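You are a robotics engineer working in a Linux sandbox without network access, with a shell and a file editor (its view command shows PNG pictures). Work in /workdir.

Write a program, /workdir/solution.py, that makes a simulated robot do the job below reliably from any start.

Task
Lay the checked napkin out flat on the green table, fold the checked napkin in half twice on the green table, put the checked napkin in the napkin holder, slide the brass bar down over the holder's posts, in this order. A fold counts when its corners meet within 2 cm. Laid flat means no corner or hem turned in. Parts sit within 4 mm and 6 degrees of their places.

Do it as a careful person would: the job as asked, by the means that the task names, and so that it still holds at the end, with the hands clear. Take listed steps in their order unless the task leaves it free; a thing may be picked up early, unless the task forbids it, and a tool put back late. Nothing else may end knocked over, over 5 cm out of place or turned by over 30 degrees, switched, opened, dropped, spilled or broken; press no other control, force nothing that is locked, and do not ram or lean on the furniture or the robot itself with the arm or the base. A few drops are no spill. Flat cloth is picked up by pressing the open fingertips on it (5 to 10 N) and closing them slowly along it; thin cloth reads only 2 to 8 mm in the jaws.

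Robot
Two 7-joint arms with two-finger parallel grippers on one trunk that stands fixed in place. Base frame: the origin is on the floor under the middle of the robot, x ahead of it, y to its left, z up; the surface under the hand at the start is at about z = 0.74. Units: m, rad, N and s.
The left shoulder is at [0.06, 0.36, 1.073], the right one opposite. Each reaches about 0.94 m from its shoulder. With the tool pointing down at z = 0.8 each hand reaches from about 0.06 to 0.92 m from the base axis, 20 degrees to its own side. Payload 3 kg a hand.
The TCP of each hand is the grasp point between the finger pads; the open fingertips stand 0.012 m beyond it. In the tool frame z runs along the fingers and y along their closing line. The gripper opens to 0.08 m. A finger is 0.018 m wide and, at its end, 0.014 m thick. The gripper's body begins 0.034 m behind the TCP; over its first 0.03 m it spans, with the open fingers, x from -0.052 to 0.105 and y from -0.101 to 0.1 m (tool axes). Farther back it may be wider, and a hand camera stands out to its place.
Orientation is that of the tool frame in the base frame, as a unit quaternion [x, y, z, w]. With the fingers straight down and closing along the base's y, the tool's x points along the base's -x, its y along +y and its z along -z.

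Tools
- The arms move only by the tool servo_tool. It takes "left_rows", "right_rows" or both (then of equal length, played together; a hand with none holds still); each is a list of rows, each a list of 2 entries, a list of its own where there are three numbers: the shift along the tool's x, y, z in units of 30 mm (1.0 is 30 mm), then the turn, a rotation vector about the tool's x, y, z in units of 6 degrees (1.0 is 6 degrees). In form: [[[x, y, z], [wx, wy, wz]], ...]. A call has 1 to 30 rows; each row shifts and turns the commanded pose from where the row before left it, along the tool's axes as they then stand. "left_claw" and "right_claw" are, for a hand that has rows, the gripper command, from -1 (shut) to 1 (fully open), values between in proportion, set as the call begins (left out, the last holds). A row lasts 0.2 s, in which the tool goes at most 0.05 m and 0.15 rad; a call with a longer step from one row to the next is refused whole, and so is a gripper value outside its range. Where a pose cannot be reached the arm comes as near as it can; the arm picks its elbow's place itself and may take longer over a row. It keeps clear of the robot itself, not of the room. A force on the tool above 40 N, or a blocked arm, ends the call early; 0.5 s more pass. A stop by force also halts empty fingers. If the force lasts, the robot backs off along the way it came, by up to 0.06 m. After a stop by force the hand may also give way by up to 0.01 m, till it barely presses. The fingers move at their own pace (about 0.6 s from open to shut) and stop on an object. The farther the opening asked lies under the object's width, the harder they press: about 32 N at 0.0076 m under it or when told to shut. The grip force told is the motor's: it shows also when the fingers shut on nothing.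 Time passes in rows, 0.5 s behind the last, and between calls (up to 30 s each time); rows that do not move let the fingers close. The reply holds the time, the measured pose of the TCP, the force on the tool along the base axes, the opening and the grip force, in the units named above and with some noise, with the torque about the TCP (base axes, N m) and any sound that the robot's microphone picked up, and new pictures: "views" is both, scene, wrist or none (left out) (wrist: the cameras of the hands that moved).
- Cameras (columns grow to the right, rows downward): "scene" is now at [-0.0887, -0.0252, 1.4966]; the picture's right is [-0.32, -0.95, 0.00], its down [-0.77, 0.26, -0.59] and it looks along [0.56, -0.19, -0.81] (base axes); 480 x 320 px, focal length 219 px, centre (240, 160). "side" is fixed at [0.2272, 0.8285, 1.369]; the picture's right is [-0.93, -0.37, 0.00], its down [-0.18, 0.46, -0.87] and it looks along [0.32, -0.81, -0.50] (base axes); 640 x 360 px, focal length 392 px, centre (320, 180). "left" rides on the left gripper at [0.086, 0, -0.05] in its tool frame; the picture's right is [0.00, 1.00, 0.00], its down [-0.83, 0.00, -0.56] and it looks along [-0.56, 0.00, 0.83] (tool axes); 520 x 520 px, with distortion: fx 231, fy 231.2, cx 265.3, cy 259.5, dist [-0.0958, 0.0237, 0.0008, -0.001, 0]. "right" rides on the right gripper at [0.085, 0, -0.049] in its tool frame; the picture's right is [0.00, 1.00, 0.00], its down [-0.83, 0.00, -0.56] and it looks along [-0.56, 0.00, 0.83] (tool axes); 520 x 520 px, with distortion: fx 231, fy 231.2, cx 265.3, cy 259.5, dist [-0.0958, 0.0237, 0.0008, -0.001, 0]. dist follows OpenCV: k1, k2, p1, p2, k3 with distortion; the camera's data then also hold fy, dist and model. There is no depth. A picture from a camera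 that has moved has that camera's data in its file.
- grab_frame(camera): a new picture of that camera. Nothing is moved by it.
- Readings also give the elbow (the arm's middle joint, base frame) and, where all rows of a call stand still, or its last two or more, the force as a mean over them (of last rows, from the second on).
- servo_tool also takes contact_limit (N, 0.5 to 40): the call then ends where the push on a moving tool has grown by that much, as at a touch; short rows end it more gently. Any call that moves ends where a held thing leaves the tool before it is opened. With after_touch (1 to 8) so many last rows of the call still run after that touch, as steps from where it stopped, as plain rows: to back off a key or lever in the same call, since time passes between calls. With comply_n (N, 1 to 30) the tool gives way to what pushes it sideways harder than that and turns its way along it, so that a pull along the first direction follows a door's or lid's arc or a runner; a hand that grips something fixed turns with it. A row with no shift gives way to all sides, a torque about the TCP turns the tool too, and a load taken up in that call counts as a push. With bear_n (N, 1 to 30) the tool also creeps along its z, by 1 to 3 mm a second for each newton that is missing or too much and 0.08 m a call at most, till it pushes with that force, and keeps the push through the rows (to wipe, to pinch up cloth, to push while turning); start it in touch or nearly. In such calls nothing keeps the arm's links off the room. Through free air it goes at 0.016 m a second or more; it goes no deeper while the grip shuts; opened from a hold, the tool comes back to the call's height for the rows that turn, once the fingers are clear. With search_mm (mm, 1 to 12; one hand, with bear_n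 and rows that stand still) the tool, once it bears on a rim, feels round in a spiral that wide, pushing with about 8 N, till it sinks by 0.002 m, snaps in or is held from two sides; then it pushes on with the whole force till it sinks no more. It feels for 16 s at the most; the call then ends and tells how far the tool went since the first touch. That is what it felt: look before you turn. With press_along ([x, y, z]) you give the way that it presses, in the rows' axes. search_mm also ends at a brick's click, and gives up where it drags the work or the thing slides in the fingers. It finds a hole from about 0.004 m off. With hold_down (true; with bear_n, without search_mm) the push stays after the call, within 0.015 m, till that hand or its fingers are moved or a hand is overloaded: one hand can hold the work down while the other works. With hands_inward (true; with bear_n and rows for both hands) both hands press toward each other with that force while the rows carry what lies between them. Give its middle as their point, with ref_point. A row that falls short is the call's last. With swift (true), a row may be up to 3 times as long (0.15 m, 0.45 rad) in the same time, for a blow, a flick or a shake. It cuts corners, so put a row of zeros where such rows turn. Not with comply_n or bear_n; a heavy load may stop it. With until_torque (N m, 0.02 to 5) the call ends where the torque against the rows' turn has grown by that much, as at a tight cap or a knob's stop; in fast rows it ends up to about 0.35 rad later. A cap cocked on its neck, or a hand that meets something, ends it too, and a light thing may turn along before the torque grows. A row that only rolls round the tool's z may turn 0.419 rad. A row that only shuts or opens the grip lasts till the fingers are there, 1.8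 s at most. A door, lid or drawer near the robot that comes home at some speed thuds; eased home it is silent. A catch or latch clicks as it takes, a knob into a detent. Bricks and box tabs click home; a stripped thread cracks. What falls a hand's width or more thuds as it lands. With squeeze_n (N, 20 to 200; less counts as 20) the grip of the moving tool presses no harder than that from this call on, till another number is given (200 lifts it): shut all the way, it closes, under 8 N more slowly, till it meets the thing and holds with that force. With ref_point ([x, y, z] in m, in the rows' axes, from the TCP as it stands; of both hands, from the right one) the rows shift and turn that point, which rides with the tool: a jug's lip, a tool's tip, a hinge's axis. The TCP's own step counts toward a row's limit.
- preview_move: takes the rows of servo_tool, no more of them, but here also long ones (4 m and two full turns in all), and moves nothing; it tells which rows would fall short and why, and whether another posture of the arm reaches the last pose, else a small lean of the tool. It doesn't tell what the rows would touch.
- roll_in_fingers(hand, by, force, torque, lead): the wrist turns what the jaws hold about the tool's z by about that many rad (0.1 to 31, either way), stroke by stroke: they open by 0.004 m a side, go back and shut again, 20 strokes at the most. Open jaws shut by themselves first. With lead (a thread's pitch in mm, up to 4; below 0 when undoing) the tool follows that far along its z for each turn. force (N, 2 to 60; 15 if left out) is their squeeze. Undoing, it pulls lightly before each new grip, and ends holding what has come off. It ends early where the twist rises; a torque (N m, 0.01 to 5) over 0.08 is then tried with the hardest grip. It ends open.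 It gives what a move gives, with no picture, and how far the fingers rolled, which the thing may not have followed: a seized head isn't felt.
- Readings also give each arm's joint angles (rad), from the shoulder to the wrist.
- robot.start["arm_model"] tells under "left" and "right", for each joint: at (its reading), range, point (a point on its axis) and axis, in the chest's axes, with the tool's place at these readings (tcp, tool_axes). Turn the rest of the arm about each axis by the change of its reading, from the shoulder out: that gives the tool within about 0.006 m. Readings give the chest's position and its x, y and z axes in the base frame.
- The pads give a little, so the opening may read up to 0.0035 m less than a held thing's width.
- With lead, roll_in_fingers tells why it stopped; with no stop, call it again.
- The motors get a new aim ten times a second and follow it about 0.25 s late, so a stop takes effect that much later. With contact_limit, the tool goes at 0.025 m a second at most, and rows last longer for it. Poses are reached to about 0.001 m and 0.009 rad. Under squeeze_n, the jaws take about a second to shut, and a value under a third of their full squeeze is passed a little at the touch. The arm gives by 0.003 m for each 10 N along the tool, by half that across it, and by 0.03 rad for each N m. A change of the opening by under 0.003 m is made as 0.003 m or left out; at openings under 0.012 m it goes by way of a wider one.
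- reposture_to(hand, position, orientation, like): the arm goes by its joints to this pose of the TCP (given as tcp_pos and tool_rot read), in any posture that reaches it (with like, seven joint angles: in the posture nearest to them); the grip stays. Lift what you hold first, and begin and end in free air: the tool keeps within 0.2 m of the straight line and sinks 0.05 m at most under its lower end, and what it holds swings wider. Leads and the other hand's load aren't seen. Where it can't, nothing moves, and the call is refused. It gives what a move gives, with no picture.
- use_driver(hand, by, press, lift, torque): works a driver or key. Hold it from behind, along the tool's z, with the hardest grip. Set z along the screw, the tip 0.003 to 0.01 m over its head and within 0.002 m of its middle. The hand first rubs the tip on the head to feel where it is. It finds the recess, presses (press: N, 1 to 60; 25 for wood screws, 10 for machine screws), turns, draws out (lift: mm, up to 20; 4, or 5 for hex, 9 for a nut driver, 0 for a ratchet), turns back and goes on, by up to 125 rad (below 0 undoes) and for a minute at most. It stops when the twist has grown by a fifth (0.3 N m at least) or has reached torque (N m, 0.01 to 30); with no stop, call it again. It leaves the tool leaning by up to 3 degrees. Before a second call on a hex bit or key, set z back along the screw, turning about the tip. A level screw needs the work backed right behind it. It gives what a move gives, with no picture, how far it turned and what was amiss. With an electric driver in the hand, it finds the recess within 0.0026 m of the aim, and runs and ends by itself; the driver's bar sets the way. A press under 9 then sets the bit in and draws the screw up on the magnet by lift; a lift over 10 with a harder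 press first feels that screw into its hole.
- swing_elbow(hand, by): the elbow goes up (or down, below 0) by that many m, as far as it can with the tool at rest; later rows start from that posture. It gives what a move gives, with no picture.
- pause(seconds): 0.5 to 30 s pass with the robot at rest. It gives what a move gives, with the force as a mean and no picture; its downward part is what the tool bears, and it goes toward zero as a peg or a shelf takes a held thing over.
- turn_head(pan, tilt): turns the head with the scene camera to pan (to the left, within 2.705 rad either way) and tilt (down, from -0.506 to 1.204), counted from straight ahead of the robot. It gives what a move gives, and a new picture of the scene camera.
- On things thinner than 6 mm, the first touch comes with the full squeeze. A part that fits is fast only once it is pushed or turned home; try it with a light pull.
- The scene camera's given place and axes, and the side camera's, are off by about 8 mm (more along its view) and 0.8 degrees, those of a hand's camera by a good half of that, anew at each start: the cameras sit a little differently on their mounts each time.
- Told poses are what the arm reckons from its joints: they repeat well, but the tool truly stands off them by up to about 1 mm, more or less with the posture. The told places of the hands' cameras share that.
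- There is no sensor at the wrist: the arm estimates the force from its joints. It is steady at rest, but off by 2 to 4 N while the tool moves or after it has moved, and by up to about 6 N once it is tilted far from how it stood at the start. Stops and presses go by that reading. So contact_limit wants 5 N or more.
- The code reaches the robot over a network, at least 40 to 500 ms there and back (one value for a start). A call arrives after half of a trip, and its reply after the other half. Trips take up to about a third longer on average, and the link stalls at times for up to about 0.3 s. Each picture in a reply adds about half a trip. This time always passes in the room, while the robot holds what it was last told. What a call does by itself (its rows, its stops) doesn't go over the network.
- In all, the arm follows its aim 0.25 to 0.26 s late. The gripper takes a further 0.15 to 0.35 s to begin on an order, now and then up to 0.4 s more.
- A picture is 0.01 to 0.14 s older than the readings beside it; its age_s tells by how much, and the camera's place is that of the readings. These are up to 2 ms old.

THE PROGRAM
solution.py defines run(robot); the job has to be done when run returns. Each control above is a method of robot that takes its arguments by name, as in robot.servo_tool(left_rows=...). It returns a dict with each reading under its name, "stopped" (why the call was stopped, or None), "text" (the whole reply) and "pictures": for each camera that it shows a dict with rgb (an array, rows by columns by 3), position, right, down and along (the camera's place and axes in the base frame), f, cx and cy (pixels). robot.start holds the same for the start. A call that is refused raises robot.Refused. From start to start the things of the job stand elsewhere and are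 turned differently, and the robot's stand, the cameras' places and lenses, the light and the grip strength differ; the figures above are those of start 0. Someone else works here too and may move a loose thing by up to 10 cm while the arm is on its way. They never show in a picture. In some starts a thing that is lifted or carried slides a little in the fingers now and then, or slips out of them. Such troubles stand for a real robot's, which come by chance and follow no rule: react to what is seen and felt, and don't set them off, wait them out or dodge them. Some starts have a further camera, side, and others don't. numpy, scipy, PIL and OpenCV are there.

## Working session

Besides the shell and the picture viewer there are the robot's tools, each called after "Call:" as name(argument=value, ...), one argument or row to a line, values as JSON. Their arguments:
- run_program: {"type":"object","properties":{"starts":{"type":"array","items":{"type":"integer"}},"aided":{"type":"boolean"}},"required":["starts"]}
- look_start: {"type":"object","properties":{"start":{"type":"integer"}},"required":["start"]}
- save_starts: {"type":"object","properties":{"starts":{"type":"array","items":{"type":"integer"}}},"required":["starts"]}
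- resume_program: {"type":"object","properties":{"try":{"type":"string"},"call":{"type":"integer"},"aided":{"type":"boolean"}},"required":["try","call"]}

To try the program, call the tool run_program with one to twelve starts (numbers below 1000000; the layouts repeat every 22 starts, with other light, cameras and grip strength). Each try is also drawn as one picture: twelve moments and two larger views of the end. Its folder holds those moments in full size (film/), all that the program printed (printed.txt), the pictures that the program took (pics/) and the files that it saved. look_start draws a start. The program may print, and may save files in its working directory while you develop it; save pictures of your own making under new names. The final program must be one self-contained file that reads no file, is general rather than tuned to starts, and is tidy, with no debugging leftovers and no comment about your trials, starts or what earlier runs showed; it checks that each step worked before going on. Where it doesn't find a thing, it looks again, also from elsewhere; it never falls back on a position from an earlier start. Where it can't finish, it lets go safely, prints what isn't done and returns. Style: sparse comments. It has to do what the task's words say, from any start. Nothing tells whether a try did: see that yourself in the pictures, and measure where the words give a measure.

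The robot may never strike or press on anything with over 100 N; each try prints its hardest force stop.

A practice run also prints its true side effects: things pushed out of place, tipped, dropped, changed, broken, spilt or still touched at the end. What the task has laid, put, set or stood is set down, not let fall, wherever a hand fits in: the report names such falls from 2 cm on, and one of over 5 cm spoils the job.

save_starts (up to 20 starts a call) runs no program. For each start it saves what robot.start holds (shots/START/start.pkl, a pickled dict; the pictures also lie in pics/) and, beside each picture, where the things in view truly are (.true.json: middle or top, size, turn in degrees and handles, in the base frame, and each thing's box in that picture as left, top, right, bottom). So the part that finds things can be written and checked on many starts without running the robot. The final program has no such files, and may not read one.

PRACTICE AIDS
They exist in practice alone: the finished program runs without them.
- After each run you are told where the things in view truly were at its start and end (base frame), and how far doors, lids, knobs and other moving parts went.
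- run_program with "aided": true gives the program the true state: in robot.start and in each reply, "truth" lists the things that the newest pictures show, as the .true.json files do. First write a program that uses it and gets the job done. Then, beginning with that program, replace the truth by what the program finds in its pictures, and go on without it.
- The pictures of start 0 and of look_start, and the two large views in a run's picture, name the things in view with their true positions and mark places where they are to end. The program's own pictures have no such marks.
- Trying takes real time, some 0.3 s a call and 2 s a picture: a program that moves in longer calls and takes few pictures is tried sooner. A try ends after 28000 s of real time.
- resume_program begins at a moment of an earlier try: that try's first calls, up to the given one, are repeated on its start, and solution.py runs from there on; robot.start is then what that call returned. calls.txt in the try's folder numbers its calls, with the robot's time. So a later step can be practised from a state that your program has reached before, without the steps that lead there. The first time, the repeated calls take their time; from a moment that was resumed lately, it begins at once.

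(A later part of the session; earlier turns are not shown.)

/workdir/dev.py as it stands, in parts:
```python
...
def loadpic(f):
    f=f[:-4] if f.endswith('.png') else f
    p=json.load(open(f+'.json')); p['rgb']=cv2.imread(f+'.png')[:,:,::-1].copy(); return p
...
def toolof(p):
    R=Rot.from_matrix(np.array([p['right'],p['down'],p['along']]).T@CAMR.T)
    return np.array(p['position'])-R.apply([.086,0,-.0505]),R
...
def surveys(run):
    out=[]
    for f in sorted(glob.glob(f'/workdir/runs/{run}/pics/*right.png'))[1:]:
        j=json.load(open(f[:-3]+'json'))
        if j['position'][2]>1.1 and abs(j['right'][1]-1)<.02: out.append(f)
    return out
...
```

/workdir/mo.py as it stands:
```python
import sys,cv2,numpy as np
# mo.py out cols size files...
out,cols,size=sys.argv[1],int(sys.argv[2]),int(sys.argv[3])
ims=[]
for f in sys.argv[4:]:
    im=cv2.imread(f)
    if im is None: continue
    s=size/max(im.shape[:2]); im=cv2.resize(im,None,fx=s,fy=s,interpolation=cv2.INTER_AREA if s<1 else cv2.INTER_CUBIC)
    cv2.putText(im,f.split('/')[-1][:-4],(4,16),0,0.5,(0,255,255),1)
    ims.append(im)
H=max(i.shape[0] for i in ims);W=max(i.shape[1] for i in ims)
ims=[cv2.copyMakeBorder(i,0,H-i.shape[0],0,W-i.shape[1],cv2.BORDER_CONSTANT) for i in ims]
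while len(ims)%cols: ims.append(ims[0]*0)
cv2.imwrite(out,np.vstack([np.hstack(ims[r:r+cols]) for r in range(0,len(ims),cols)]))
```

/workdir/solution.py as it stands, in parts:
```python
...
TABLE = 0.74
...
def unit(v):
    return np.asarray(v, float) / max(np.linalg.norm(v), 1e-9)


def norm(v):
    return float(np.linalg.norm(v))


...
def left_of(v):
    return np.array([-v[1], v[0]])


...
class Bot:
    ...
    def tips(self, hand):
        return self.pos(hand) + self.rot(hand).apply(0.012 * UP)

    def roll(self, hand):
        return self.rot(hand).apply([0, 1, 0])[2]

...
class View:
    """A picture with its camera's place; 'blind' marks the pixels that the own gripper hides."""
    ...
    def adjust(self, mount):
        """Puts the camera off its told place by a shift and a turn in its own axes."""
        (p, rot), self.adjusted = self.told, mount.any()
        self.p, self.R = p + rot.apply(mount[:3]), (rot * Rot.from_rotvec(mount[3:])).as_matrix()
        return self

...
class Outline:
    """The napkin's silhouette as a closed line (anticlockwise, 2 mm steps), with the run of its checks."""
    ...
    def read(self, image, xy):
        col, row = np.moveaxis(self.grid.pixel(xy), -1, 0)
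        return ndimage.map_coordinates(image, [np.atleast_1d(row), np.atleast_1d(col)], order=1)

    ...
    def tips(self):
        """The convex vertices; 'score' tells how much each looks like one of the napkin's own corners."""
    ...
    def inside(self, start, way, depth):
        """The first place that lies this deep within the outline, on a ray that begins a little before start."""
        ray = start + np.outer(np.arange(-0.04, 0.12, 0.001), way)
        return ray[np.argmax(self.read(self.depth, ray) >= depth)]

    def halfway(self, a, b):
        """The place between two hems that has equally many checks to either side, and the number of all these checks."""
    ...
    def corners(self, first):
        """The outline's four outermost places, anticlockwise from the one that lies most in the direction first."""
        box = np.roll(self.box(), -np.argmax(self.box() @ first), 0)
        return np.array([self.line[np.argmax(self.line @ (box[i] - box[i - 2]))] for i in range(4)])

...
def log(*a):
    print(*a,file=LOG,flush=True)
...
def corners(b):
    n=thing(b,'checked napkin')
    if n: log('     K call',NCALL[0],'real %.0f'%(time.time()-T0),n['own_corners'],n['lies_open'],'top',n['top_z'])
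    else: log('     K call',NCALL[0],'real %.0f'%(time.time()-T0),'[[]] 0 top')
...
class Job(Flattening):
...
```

View /workdir/v/a.png

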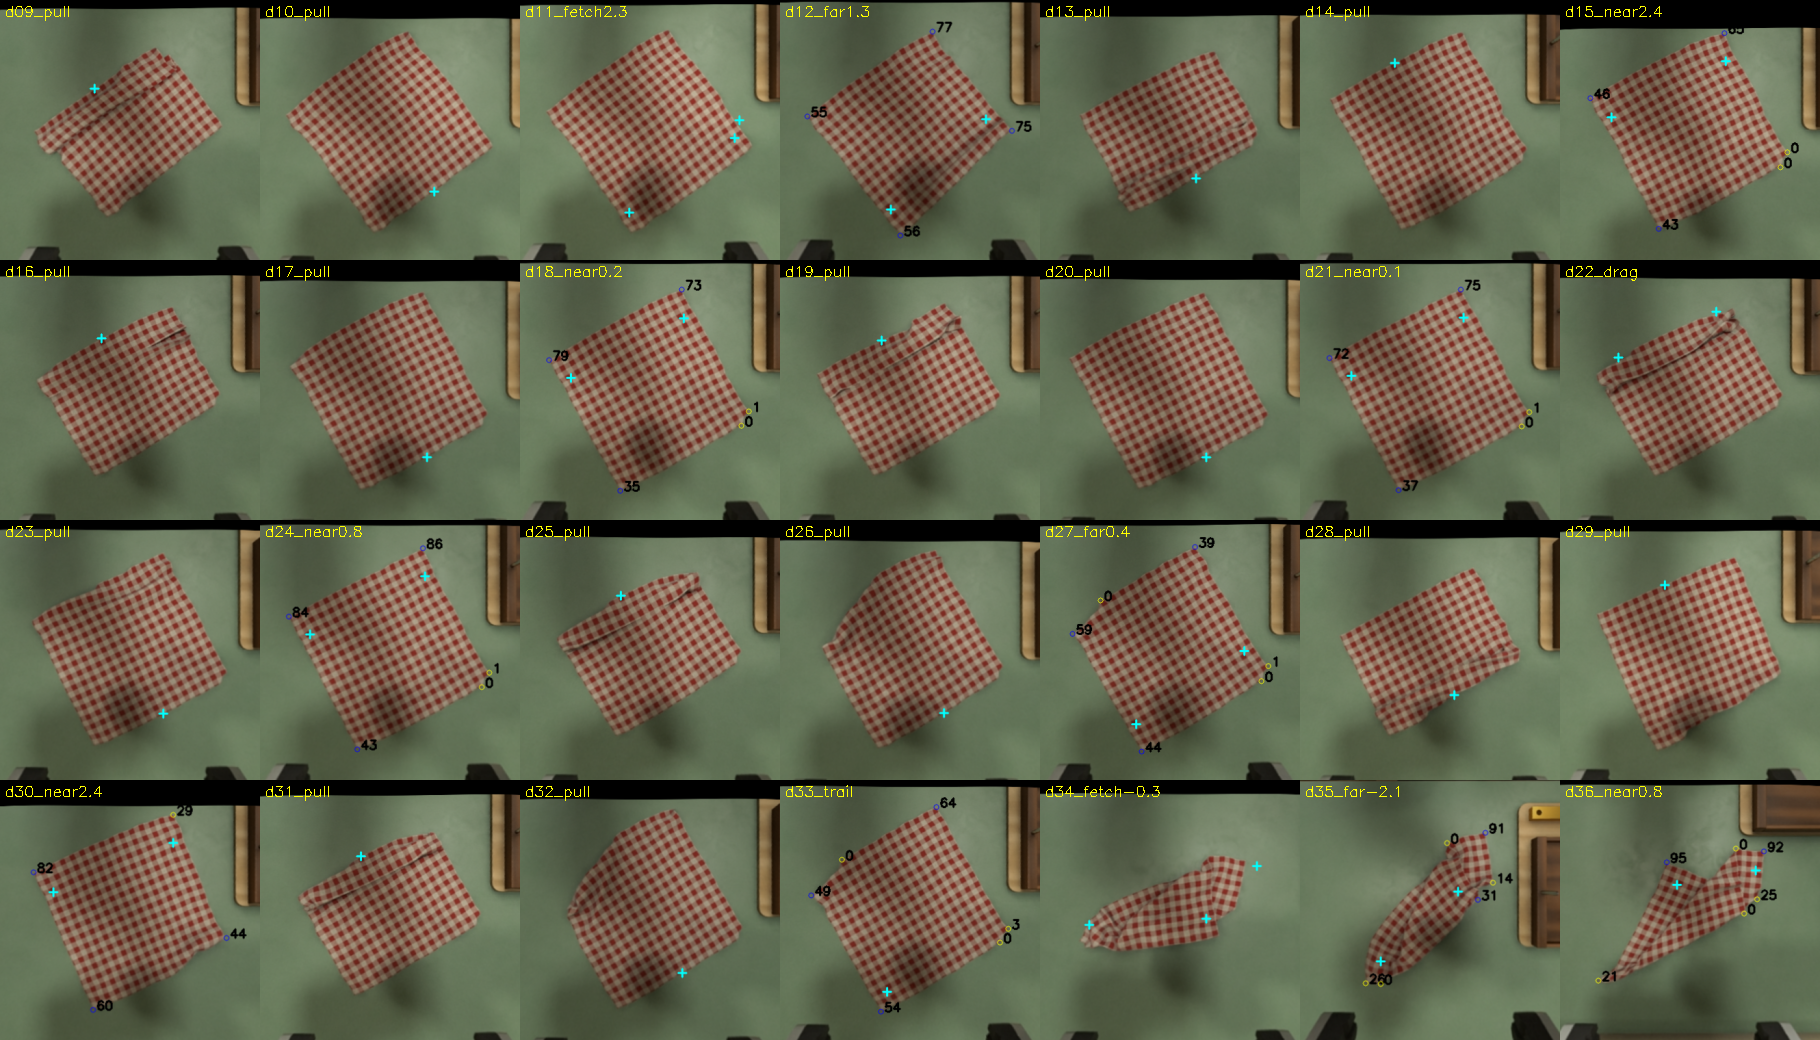

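View /workdir/v/b.png

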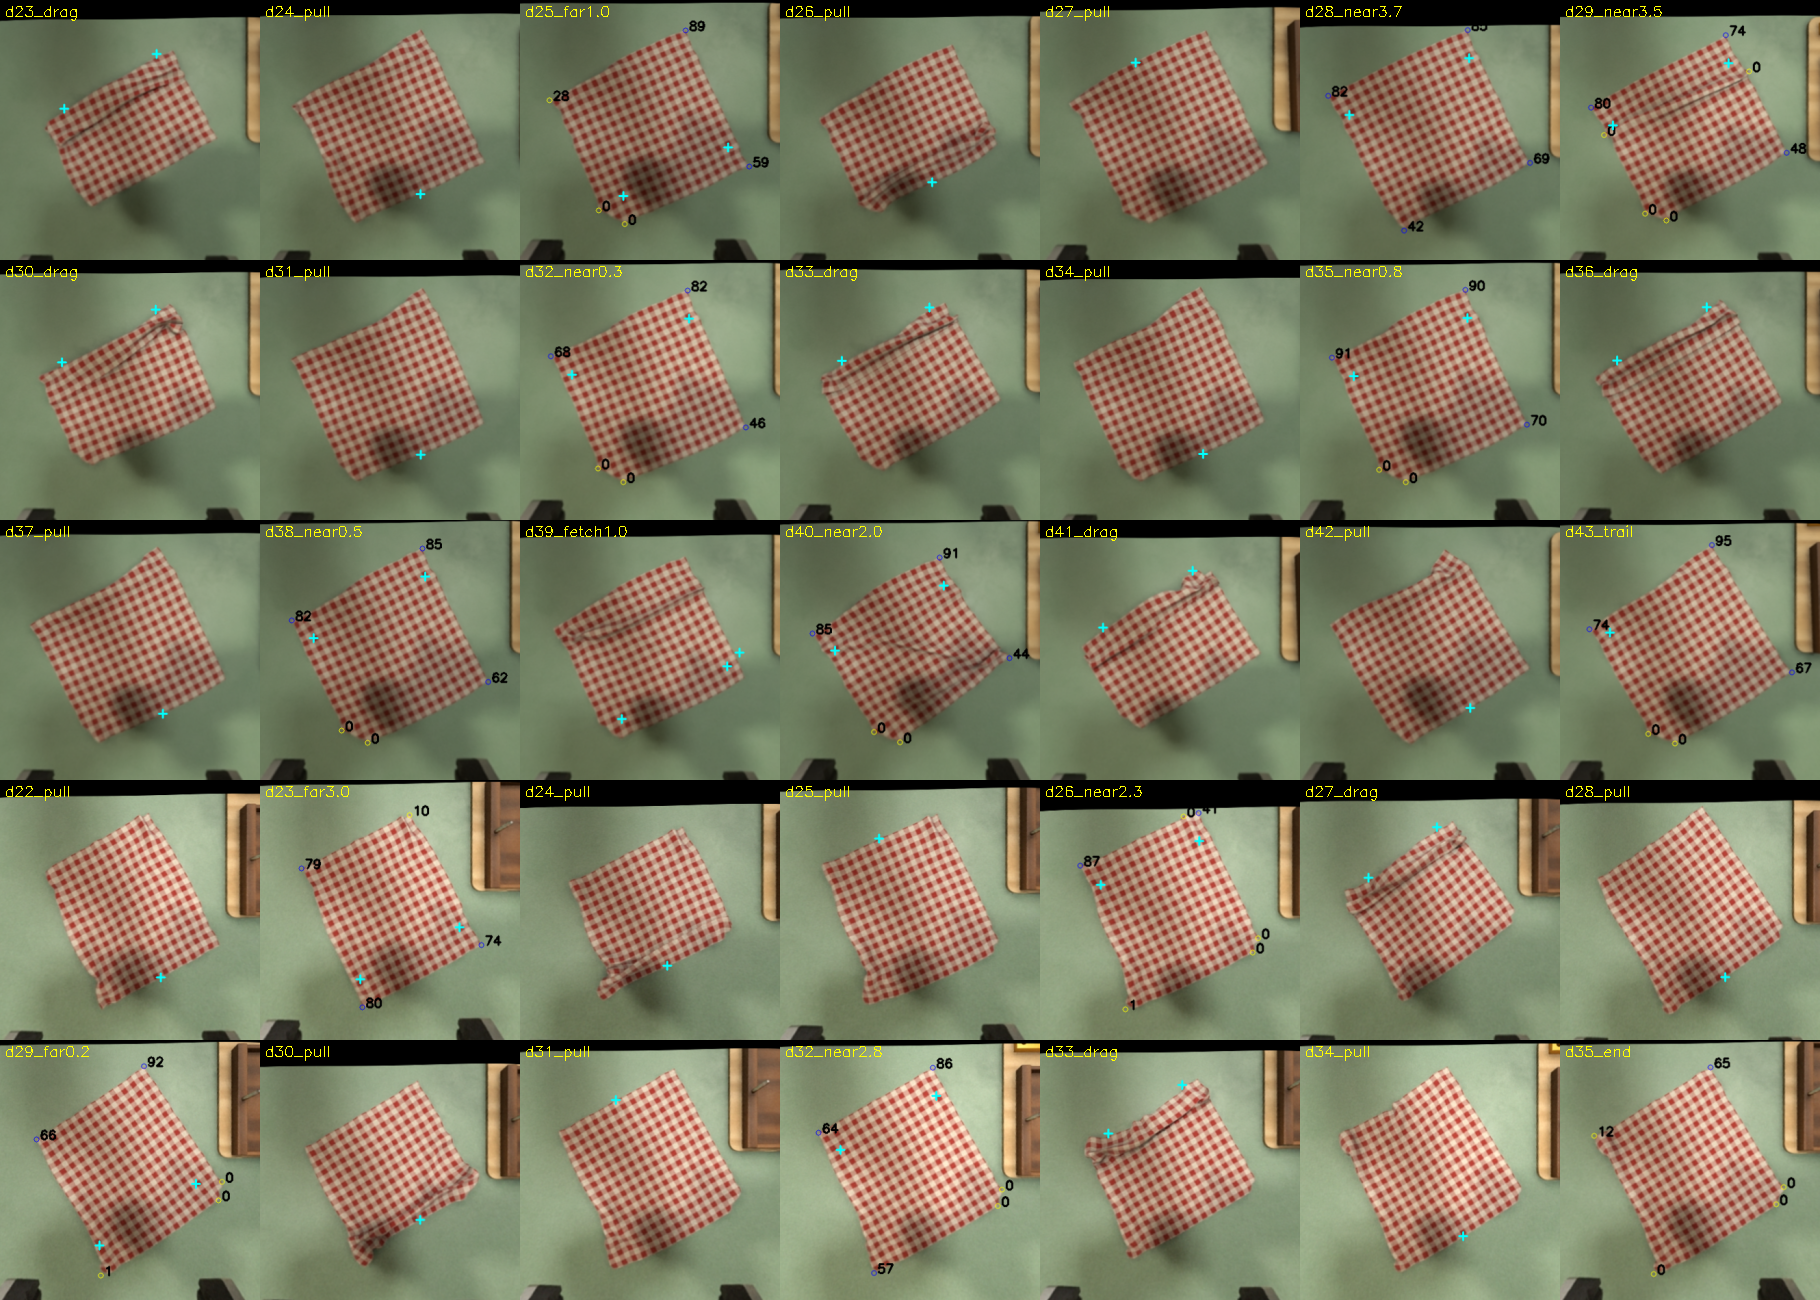

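```bash
cd /workdir && cat t17.py | head -40; cat dev.py | head -30; ls runs/118_start1/pics | head -5; cat runs/118_start1/pics/$(ls runs/118_start1/pics | grep json | sed -n 30p); python3 mo.py v/a.png 7 260 $(ls runs/118_start9/d*.png | sed -n '8,35p') $(ls runs/118_start11/d*.png | tail -7)
```

```text
import os; os.chdir('/tmp')
import sys; sys.path.insert(0,'/workdir')
from solution import *
class R: start={}
j=Job(R()); j.holder=(np.array([.441,-.019,RIM]),90); j.bar=(np.array([.277,-.019,BAR_TOP]),90); j.front=.2; j.near=np.array([.293,-.351])
for l,r in ((.04,.28),(.05,.28),(.06,.29)):
  for s in (.36,.4,.43):
    ends=[j.track(s,l),j.track(s,r)]; g=j.double_grip(ends,slide=-.08*U,slack=15)
    print(l,s,ends,g and {h:(round(yaw_lean(x[1])[0]),yaw_lean(x[1])[1].round()) for h,x in g.items()})
import json,pickle,glob,os,sys
import numpy as np,cv2
from scipy.spatial.transform import Rotation as Rot
np.set_printoptions(precision=4,suppress=True,linewidth=200)
def src(*names):
    return '\n'.join(open(f'/workdir/src/{n}.py').read() for n in names)
def loadpic(f):
    f=f[:-4] if f.endswith('.png') else f
    p=json.load(open(f+'.json')); p['rgb']=cv2.imread(f+'.png')[:,:,::-1].copy(); return p
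CAMR=np.array([[0,1,0],[-.827,0,-.562],[-.562,0,.827]]).T
def toolof(p):
    R=Rot.from_matrix(np.array([p['right'],p['down'],p['along']]).T@CAMR.T)
    return np.array(p['position'])-R.apply([.086,0,-.0505]),R
def save(name,ims,cols=4,size=None):
    ims=[np.clip(i,0,255).astype(np.uint8) for i in ims]
    ims=[np.dstack([i]*3) if i.ndim==2 else i for i in ims]
    if size: ims=[cv2.resize(i,None,fx=size/max(i.shape[:2]),fy=size/max(i.shape[:2]),interpolation=cv2.INTER_AREA) for i in ims]
    H=max(i.shape[0] for i in ims);W=max(i.shape[1] for i in ims)
    ims=[cv2.copyMakeBorder(i,0,H-i.shape[0],0,W-i.shape[1],cv2.BORDER_CONSTANT) for i in ims]
    while len(ims)%cols: ims.append(ims[0]*0)
    cv2.imwrite(f'/workdir/v/{name}.png',np.vstack([np.hstack(ims[r:r+cols]) for r in range(0,len(ims),cols)])[:,:,::-1])
def surveys(run):
    out=[]
    for f in sorted(glob.glob(f'/workdir/runs/{run}/pics/*right.png'))[1:]:
        j=json.load(open(f[:-3]+'json'))
        if j['position'][2]>1.1 and abs(j['right'][1]-1)<.02: out.append(f)
    return out
def truthjob(Job,st_):
    class R: start={}
    j=Job(R); t=json.load(open(glob.glob(f'/workdir/shots/{st_%22}/pics/*scene.true.json')[0]))
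000_left.json
000_left.png
000_right.json
000_right.png
000_scene.json
{"position": [0.5847, -0.447, 1.1218], "right": [-0.0037, 1.0, -0.0001], "down": [0.9505, 0.0035, 0.3106], "along": [0.3106, 0.001, -0.9505], "f": 231.0, "cx": 265.3, "cy": 259.5, "fy": 231.2, "dist": [-0.0958, 0.0237, 0.0008, -0.001, 0], "model": "radial", "age_s": 0.048}
```

View /workdir/v/a.png

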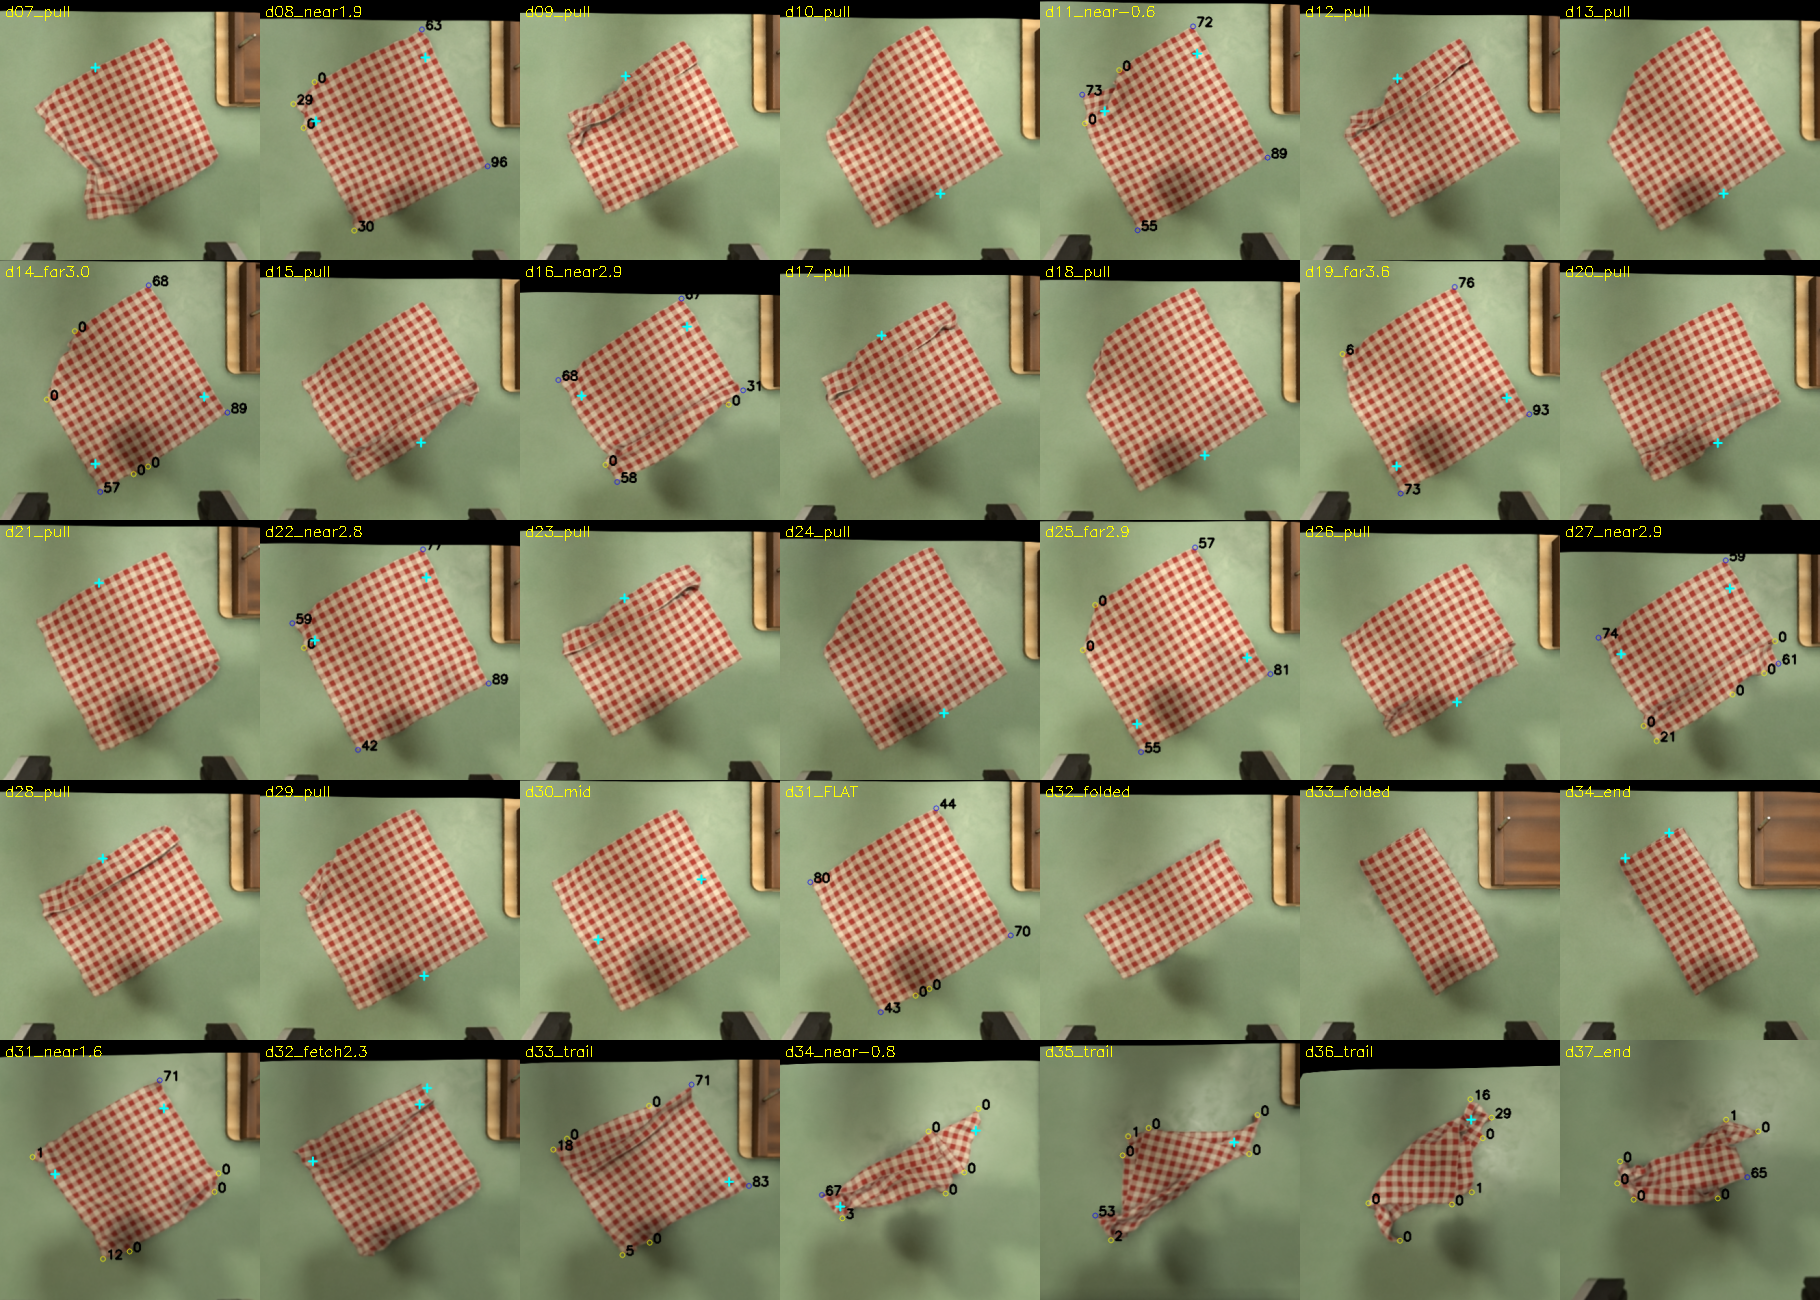

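```bash
cd /workdir && cat runs/118_start*/log.txt | grep PREVIEW | sed 's/[0-9.-]\+/N/g' | sort | uniq -c | sort -rn | head; grep -h "LAYOUT" runs/118_start{0,1,2,3,4,5,6,7,8,9,10,11}/log.txt | uniq | head -20; grep -n "PREVIEW\|stations\|laid\|SURVEY\|drag\|stroked\|!!" runs/118_start9/log.txt | sed -n 22,62p | cut -c1-200; grep -n -m14 -B3 -A1 '!!' runs/118_start4/log.txt | cut -c1-260 | head -40
```

```text
     12    PREVIEW left hand would fall short: row N (row N: the arm would meet the other arm; short by N m and N rad; another posture of the
      5    PREVIEW left hand would fall short: row N (row N: the arm would meet the other arm; short by N m and N rad; another posture of the 
      4    PREVIEW left hand would fall short: row N, N, N (row N: the arm would meet the other arm; short by N m and N rad; another posture of
      2    PREVIEW left hand would fall short: row N, N, N, N (row N: the arm would meet the other arm; short by N m and N rad; another posture 
      2    PREVIEW left hand would fall short: row N, N (row N: the arm would meet the other arm; short by N m and N rad; another posture of the
      2    PREVIEW left hand would fall short: row N (row N: the arm would meet the other arm; short by N m and N rad; another posture of the a
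      1    PREVIEW left hand would fall short: row N, N, N, N (row N: the arm would meet the other arm; short by N m and N rad; another posture
      1    PREVIEW left hand would fall short: row N, N, N (row N: the arm would meet the other arm; short by N m and N rad; another posture of 
      1    PREVIEW left hand would fall short: row N, N (row N: the arm would meet the other arm; short by N m and N rad; another posture of th
      1    PREVIEW left hand would fall short: row N, N (row N: the arm would meet the other arm; short by N m and N rad; another posture of t
LAYOUT 0.24674773428544278 [ 0.293 -0.381]
LAYOUT 0.19767843247196742 [ 0.293 -0.403]
LAYOUT 0.1976249803253471 [ 0.293 -0.351]
LAYOUT 0.1985325368376223 [ 0.293 -0.352]
LAYOUT 0.19866776923565715 [ 0.293 -0.404]
LAYOUT 0.19866776923565715 [ 0.293 -0.412]
LAYOUT 0.19747499863255424 [ 0.293 -0.403]
LAYOUT 0.24716879334941727 [ 0.293 -0.383]
LAYOUT 0.24716879334941727 [ 0.293 -0.376]
LAYOUT 0.19806348754878877 [ 0.293 -0.353]
LAYOUT 0.19806348754878877 [ 0.293 -0.354]
LAYOUT 0.25043589636420743 [ 0.293 -0.383]
LAYOUT 0.25043589636420743 [ 0.293 -0.381]
LAYOUT 0.19743519051953495 [ 0.293 -0.401]
LAYOUT 0.24854611003629368 [ 0.293 -0.381]
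LAYOUT 0.24854611003629368 [ 0.293 -0.358]
LAYOUT 0.19864635923237278 [ 0.293 -0.403]
78:SURVEY 38 share 0.883 stale 3
80:stroked t278 | r [ 0.413 -0.515  0.753] Fz4.5 g0.0799 0.0
82:SURVEY 37 share 0.997 stale 3
88:   !! 173 servo_tool 311.2 stopped in row 2 (right hand): the force on the tool changed by as much as was asked; the commanded pose now lies on the row's line, as far along as the tool got
90:   stations [ 0.694 -0.216] [ 0.456 -0.353]
91:laid t320 | l [ 0.454 -0.351  0.768] Fz-0.2 g0.002 24.3 | r [ 0.595 -0.593  0.768] Fz0.5 g0.002 18.0
93:SURVEY 36 share 0.756 stale 2
94:   !! 186 servo_tool 335.9 stopped in row 1 (right hand): the force on the tool passed its limit at 40 N (the readings are from after the stop); the commanded pose is now the measured one
96:stroked t340 | r [ 0.385 -0.55   0.753] Fz8.3 g0.0799 0.0
98:SURVEY 35 share 0.914 stale 2
101:stroked t354 | r [ 0.738 -0.36   0.753] Fz5.7 g0.0799 0.0
103:SURVEY 34 share 0.975 stale 2
112:   !! 215 servo_tool 382.9 stopped in row 4 (right hand): the force on the tool changed by as much as was asked; the commanded pose now lies on the row's line, as far along as the tool got
114:   stations [ 0.694 -0.216] [ 0.456 -0.353]
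115:laid t391 | l [ 0.455 -0.351  0.769] Fz1.7 g0.002 23.4 | r [ 0.581 -0.569  0.767] Fz0.0 g0.002 28.2
117:SURVEY 33 share 0.775 stale 3
119:stroked t413 | r [ 0.39  -0.559  0.753] Fz14.9 g0.0795 0.1
121:SURVEY 32 share 0.942 stale 3
124:stroked t426 | r [ 0.735 -0.35   0.753] Fz8.0 g0.0795 0.1
126:SURVEY 31 share 0.957 stale 3
132:   !! 257 servo_tool 455.1 stopped in row 2 (right hand): the force on the tool changed by as much as was asked; the commanded pose now lies on the row's line, as far along as the tool got
134:   stations [ 0.322 -0.431] [ 0.56  -0.293]
135:laid t465 | l [ 0.557 -0.291  0.767] Fz0.3 g0.002 28.2 | r [ 0.701 -0.54   0.767] Fz-0.4 g0.0022 6.9
138:SURVEY 30 share 0.780 stale 4
140:   !! 273 servo_tool 490.4 stopped in row 3 (right hand): the force on the tool passed its limit at 40 N (the readings are from after the stop); the commanded pose is now the measured one
141:stroked t490 | r [ 0.681 -0.387  0.752] Fz0.4 g0.0799 0.1
143:SURVEY 29 share 0.811 stale 4
148:   !! 292 servo_tool 520.6 stopped in row 2 (right hand): the force on the tool changed by as much as was asked; the commanded pose now lies on the row's line, as far along as the tool got
150:   stations [ 0.694 -0.216] [ 0.456 -0.353]
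151:laid t528 | l [ 0.454 -0.352  0.768] Fz0.3 g0.0017 28.1 | r [ 0.597 -0.595  0.766] Fz1.7 g0.002 27.6
153:SURVEY 28 share 0.801 stale 5
155:stroked t553 | r [ 0.38  -0.553  0.753] Fz5.8 g0.0798 0.1
157:SURVEY 27 share 0.973 stale 5
160:stroked t569 | r [ 0.735 -0.352  0.753] Fz9.5 g0.0798 0.0
162:SURVEY 26 share 0.996 stale 5
168:   !! 336 servo_tool 596.1 stopped in row 3 (right hand): the force on the tool changed by as much as was asked; the commanded pose now lies on the row's line, as far along as the tool got
170:   stations [ 0.322 -0.431] [ 0.56  -0.293]
171:laid t606 | l [ 0.558 -0.29   0.769] Fz1.4 g0.0022 8.7 | r [ 0.704 -0.545  0.767] Fz1.5 g0.0021 10.7
173:SURVEY 25 share 0.816 stale 6
175:stroked t626 | r [ 0.772 -0.333  0.753] Fz8.5 g0.0799 0.1
177:SURVEY 24 share 0.972 stale 6
35-touch4 [11.  6.] t115 | l [ 0.48  -0.331  0.756] Fz10.1 g0.0601 0.8 | r [ 0.513 -0.618  0.756] Fz11.6 g0.0601 0.0
36-shut t121 | l [ 0.48  -0.332  0.756] Fz9.2 g0.0032 7.4 | r [ 0.513 -0.619  0.756] Fz12.0 g0.0078 32.7
37-lift t122 | l [ 0.48  -0.33   0.779] Fz-1.3 g0.0029 6.6 | r [ 0.513 -0.617  0.78 ] Fz-1.4 g0.0025 12.4
38:   !! 64 servo_tool 126.5 stopped in row 3 (right hand): the force on the tool changed by as much as was asked; the commanded pose now lies on the row's line, as far along as the tool got
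39-   span 0.285
--
50-   PREVIEW left hand would fall short: row 2 (row 2: the arm would meet the other arm; short by 0.043 m and 0.035 rad; another posture of the
51-   PREVIEW left hand would fall short: row 2, 3 (row 2: the arm would meet the other arm; short by 0.065 m and 0.14 rad; another posture of t
52-   stations [ 0.327 -0.448] [ 0.632 -0.272]
53:   !! 66 servo_tool 130.7 left hand out of reach, approached as far as the arm can: row 5 (row 5: the arm would meet the other arm; short by 0.031 m and 0.07 rad)
54:   !! 67 servo_tool 133.5 left hand out of reach, approached as far as the arm can: row 1 (row 1: the arm would meet the other arm; short by 0.013 m and 0.035 rad)
55:   !! 68 servo_tool 138.1 the left forearm leant on something, up to 38 N / hardest press of base, trunk or arm so far: 35 N / stopped in row 19 (left hand): the arm was blocked (forearm on something outside); the commanded pose is now the measur
56-laid t138 | l [ 0.621 -0.279  0.785] Fz-1.0 g0.0029 6.4 | r [ 0.776 -0.531  0.771] Fz-0.6 g0.0025 12.8
57:   !! 69 servo_tool 139.8 the left forearm leant on something, up to 5 N / hardest press of base, trunk or arm so far: 35 N
58:   !! 70 servo_tool 141.2 hardest press of base, trunk or arm so far: 35 N
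59:   !! 71 servo_tool 146.6 hardest press of base, trunk or arm so far: 35 N
60-     K call 72 real 286 [[0.481, -0.314, 0.747], [0.599, -0.613, 0.742], [0.775, -0.534, 0.742], [0.599, -0.283, 0.742]] 0.63 top 0.775
61-SURVEY 42 share 0.668 stale 2
62-pair 3.8 True 1.0 [ 0.539 -0.315] [ 0.643 -0.571] True
63:   !! 73 servo_tool 153.0 hardest press of base, trunk or arm so far: 35 N
64:   !! 74 servo_tool 154.3 hardest press of base, trunk or arm so far: 35 N
65:   !! 75 servo_tool 155.1 hardest press of base, trunk or arm so far: 35 N
66:   !! 76 servo_tool 156.3 hardest press of base, trunk or arm so far: 35 N
67:   !! 77 servo_tool 157.4 hardest press of base, trunk or arm so far: 35 N
68:   !! 78 servo_tool 158.2 hardest press of base, trunk or arm so far: 35 N
69:   !! 79 servo_tool 159.1 hardest press of base, trunk or arm so far: 35 N
70-   !! 80 servo_tool 159.9 hardest press of base, trunk or arm so far: 35 N
```

```bash
cd /workdir && cat > t20.py <<'EOF'
import os,re,sys; os.chdir('/tmp'); sys.path.insert(0,'/workdir')
from solution import *
import dev,glob,json
class R: start={}
j=Job(R()); out=[]
for run in sorted(glob.glob('/workdir/runs/%s_start*'%sys.argv[1])):
    t=open(run+'/log.txt').read()
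    K=[(np.array(eval(m[0])),float(m[1])) for m in re.findall(r'K call \d+ real \d+ (\[\[.+\]\]) ([\d.]+) top',t) if m[0]!='[[]]' and float(m[1])>.88]
    if not K: continue
    m=re.search(r'MOUNT \[(.*)\]',t); mount=np.array(m.group(1).split(),float)
    for f in dev.surveys(os.path.basename(run))[3:]:
        p=dev.loadpic(f)
        if ((p['rgb'][...,0].astype(int)-p['rgb'][...,1])>60).sum()<9000: continue
        v=View(p,*dev.toolof(p)).adjust(mount); o=Outline(v,v.p[:2],TABLE+.002)
        if not o.found or o.share<.96 or not o.whole: continue
        c=j.corners(o); k,op=min(K,key=lambda k:np.sort(np.linalg.norm(k[0][:,None,:2]-c,axis=2).min(0)).sum())
        k=k[np.linalg.norm(k[:,None,:2]-c,axis=2).argmin(0)]; dep=o.read(o.depth,k[:,:2]); tips=o.tips()
        near=[min(tips,key=lambda t:norm(t['at']-x)) for x in c]; cs=[]
        for a,b in zip(c,np.roll(c,-1,0)):
            al=unit(b-a); cs.append(o.halfway(*(o.inside(p+.03*left_of(al),w,0) for p,w in ((a,al),(b,-al))))[1])
        print(run[-7:],f[-13:-10],op,'%.2f'%o.share,'dep',(dep*1000).round().astype(int),'z',((k[:,2]-TABLE)*1000).round().astype(int),'open',[round(t['opening']) for t in near],'bl',[round(t['blunt']*1000) for t in near],'sc',[round(t['score']*100) for t in near],'side %.0f diag %.0f cnt %.1f'%(1000*np.linalg.norm(c-np.roll(c,1,0),axis=1).min(),1000*np.linalg.norm(c[:2]-c[2:],axis=1).min(),min(cs)))
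EOF
time python3 t20.py 118
```

```text
start10 206 0.94 0.99 dep [ 1 -2 36 -2] z [1 1 1 1] open [92, 94, 108, 92] bl [5, 2, 4, 3] sc [65, 90, 20, 82] side 281 diag 425 cnt 24.3
start10 222 0.94 0.99 dep [ 2 -2 35 -2] z [1 1 1 1] open [93, 93, 105, 90] bl [4, 2, 5, 3] sc [66, 92, 24, 86] side 281 diag 425 cnt 24.4
start10 261 0.99 1.03 dep [-1 -2 -2 -2] z [1 1 1 1] open [101, 90, 96, 89] bl [3, 3, 3, 4] sc [52, 90, 80, 80] side 320 diag 460 cnt 28.1
start10 658 0.95 1.00 dep [ 2 24 -2 12] z [1 1 1 1] open [88, 115, 96, 126] bl [3, 2, 3, 3] sc [87, 4, 76, 0] side 300 diag 433 cnt 26.7
start10 668 0.97 1.03 dep [ 1 18 -3 23] z [1 1 1 6] open [86, 132, 96, 115] bl [3, 3, 3, 1] sc [84, 0, 71, 3] side 304 diag 431 cnt 27.5
_start6 565 0.97 1.01 dep [-2  4  1 -5] z [1 6 4 1] open [99, 97, 100, 98] bl [2, 3, 1, 2] sc [63, 65, 62, 67] side 315 diag 447 cnt 28.2
_start9 192 0.96 1.00 dep [ 1 -3  5  2] z [ 1  1 12  1] open [98, 92, 86, 93] bl [4, 3, 4, 1] sc [61, 31, 41, 95] side 308 diag 444 cnt 27.1
_start9 245 0.94 0.98 dep [ 0 -3  3 -2] z [1 1 8 1] open [96, 87, 99, 93] bl [4, 4, 3, 2] sc [74, 72, 56, 91] side 286 diag 425 cnt 25.9
_start9 370 0.93 0.97 dep [ 0 20  2  0] z [1 1 8 1] open [99, 144, 92, 93] bl [2, 0, 3, 1] sc [77, 0, 76, 93] side 280 diag 397 cnt 26.5
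_start9 382 0.95 1.00 dep [-2 13  2  1] z [1 1 8 1] open [99, 109, 91, 93] bl [2, 4, 3, 1] sc [72, 12, 74, 93] side 288 diag 428 cnt 26.2
_start9 415 0.93 0.97 dep [ 0 -3 -3 29] z [1 1 2 1] open [97, 86, 107, 141] bl [2, 5, 2, 0] sc [81, 72, 33, 0] side 281 diag 414 cnt 25.7
_start9 425 0.97 1.01 dep [-1 -3 -3  2] z [1 1 2 1] open [96, 88, 105, 90] bl [3, 5, 1, 3] sc [81, 54, 43, 88] side 310 diag 444 cnt 27.9
_start9 459 0.92 0.97 dep [ 0 54  1  1] z [1 1 5 1] open [104, 118, 99, 92] bl [2, 3, 2, 2] sc [51, 4, 69, 88] side 250 diag 406 cnt 22.7
_start9 470 0.94 1.00 dep [ -4 -22   2  -2] z [1 1 8 1] open [102, 143, 101, 91] bl [3, 0, 2, 4] sc [54, 0, 60, 77] side 255 diag 410 cnt 24.8
_start9 545 0.95 0.99 dep [-2 -3 -1  0] z [1 1 3 1] open [106, 107, 102, 96] bl [2, 3, 2, 1] sc [43, 35, 52, 84] side 288 diag 425 cnt 25.8
_start9 557 0.98 1.02 dep [-1 -4 -2  0] z [1 1 3 1] open [105, 91, 103, 98] bl [2, 4, 2, 2] sc [44, 83, 49, 72] side 319 diag 450 cnt 28.1
real	0m10.095s
user	0m9.494s
sys	0m0.539s
```

```bash
cd /workdir && sed -i 's/>60).sum()<9000/>40).sum()<5000/' t20.py && time python3 t20.py 118 | grep -v "start10\|start9\|start6" | cut -c1-170
```

```text
_start0 487 0.96 1.00 dep [ 2  4 25 -2] z [1 1 3 1] open [92, 77, 128, 82] bl [1, 6, 2, 4] sc [95, 27, 0, 58] side 303 diag 444 cnt 26.4
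_start0 519 0.98 1.02 dep [ 2  3 24  2] z [1 1 5 6] open [90, 78, 131, 96] bl [2, 6, 2, 4] sc [90, 21, 0, 68] side 298 diag 441 cnt 26.7
_start0 535 0.98 1.03 dep [ 2 -3 15  3] z [1 1 1 5] open [89, 95, 98, 96] bl [2, 3, 5, 3] sc [90, 80, 37, 66] side 306 diag 455 cnt 26.7
_start0 598 0.96 1.00 dep [ 2  4 25  0] z [1 1 4 1] open [88, 86, 131, 101] bl [2, 5, 2, 3] sc [84, 67, 0, 50] side 297 diag 442 cnt 26.5
_start0 644 0.96 1.00 dep [ 2  0 24  2] z [1 1 5 3] open [91, 87, 134, 96] bl [1, 2, 1, 4] sc [92, 91, 0, 68] side 299 diag 441 cnt 26.5
_start0 692 0.96 1.00 dep [ 2  3 24 -1] z [2 1 5 2] open [90, 94, 134, 97] bl [2, 3, 2, 4] sc [88, 81, 0, 64] side 297 diag 441 cnt 26.4
_start0 778 0.94 0.98 dep [ 1  4 24  3] z [2 1 4 7] open [91, 93, 135, 84] bl [2, 4, 2, 5] sc [94, 76, 0, 62] side 301 diag 440 cnt 26.5
_start1 221 0.96 1.00 dep [-1 -2 -1 -2] z [1 1 6 1] open [100, 104, 103, 95] bl [3, 2, 4, 4] sc [62, 37, 43, 71] side 314 diag 446 cnt 28.1
_start1 232 0.96 1.01 dep [-2 -2  2 -3] z [1 1 6 1] open [99, 103, 105, 97] bl [3, 1, 3, 5] sc [66, 47, 39, 57] side 315 diag 451 cnt 28.0
_start1 247 0.92 0.96 dep [ 0 -3  3 -2] z [1 1 7 1] open [97, 102, 100, 94] bl [2, 2, 3, 3] sc [79, 54, 57, 80] side 274 diag 443 cnt 26.2
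_start1 279 0.96 1.00 dep [-1 -1  2 10] z [1 1 5 1] open [98, 102, 102, 119] bl [3, 1, 3, 3] sc [69, 51, 47, 1] side 294 diag 444 cnt 28.1
_start1 295 0.96 1.00 dep [-2 -2  1  9] z [1 1 6 1] open [100, 103, 103, 121] bl [2, 0, 3, 1] sc [65, 48, 44, 0] side 298 diag 448 cnt 28.0
_start1 328 0.98 1.02 dep [-2 12  2  9] z [1 0 5 1] open [101, 99, 104, 122] bl [1, 3, 2, 1] sc [63, 29, 42, 0] side 303 diag 444 cnt 27.8
_start1 339 0.98 1.02 dep [-1 -2  2 10] z [1 1 4 1] open [100, 98, 105, 118] bl [2, 2, 1, 2] sc [66, 76, 38, 1] side 306 diag 449 cnt 28.0
_start1 373 0.98 1.02 dep [-2 -2  2 10] z [1 1 4 1] open [101, 98, 104, 120] bl [2, 2, 2, 2] sc [66, 71, 42, 0] side 302 diag 451 cnt 28.1
_start1 385 0.98 1.02 dep [-2 -1 -1 10] z [1 1 4 1] open [99, 98, 105, 118] bl [2, 1, 2, 2] sc [73, 77, 39, 1] side 308 diag 451 cnt 28.0
_start1 422 0.94 0.97 dep [ 2  9  0 10] z [1 1 4 1] open [103, 96, 104, 119] bl [2, 4, 2, 1] sc [38, 63, 41, 1] side 297 diag 441 cnt 26.5
_start1 433 0.98 1.02 dep [ 0 -2 -1 10] z [1 1 4 1] open [93, 93, 104, 119] bl [3, 2, 2, 2] sc [83, 86, 41, 1] side 308 diag 453 cnt 28.1
_start1 483 0.96 1.01 dep [-1 24  0 10] z [1 3 4 1] open [106, 97, 104, 117] bl [1, 3, 3, 2] sc [35, 59, 41, 1] side 296 diag 431 cnt 26.2
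_start1 533 0.95 1.00 dep [-2 -2  2 16] z [1 1 5 7] open [108, 97, 99, 92] bl [1, 1, 3, 6] sc [29, 82, 63, 36] side 294 diag 439 cnt 26.3
_start1 583 0.96 1.01 dep [ 0 20  2  9] z [1 1 7 1] open [100, 87, 99, 114] bl [2, 5, 2, 1] sc [67, 46, 63, 3] side 294 diag 433 cnt 26.1
_start1 691 0.96 1.01 dep [ 5 -1  7  2] z [11  1 17  7] open [86, 104, 72, 85] bl [4, 4, 6, 3] sc [78, 43, 21, 74] side 318 diag 453 cnt 28.0
_start3 178 0.99 1.03 dep [-1  5  2 -2] z [ 2 10  6  1] open [94, 95, 86, 87] bl [3, 3, 4, 3] sc [81, 81, 76, 80] side 321 diag 462 cnt 28.3
_start4 146 0.96 1.00 dep [-3 -1  0 -3] z [1 2 1 1] open [92, 89, 98, 92] bl [4, 3, 3, 3] sc [73, 81, 64, 85] side 305 diag 451 cnt 28.1
_start4 159 0.99 1.03 dep [-2  0 -1 -3] z [1 2 1 1] open [94, 86, 98, 93] bl [3, 3, 3, 3] sc [77, 82, 65, 85] side 324 diag 459 cnt 28.1
_start5 228 0.98 1.02 dep [ 1  6 -3 -2] z [ 1 20  1  1] open [104, 119, 87, 88] bl [3, 1, 5, 3] sc [43, 5, 72, 82] side 314 diag 454 cnt 28.3
_start7 268 0.97 1.01 dep [-1  6 -1  5] z [ 1 13  4 14] open [87, 88, 90, 94] bl [3, 2, 3, 5] sc [82, 87, 84, 68] side 317 diag 461 cnt 28.1
_start7 640 0.96 1.00 dep [-2  1  7 -3] z [1 1 9 1] open [87, 103, 125, 104] bl [4, 3, 4, 5] sc [76, 45, 0, 31] side 311 diag 443 cnt 28.0
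_start7 649 0.96 1.01 dep [-1  1  6 -4] z [1 1 2 1] open [88, 104, 125, 105] bl [4, 3, 1, 5] sc [81, 44, 1, 23] side 310 diag 447 cnt 27.9
_start8 373 0.92 0.96 dep [ 2 15  2 -2] z [1 1 1 1] open [84, 96, 106, 91] bl [3, 4, 5, 3] sc [78, 48, 20, 82] side 306 diag 436 cnt 26.5
_start8 668 0.98 1.03 dep [7 0 2 3] z [18  3  1  7] open [96, 92, 105, 97] bl [4, 3, 3, 2] sc [70, 86, 40, 72] side 324 diag 458 cnt 28.1
real	0m44.706s
user	0m43.031s
sys	0m3.062s
```

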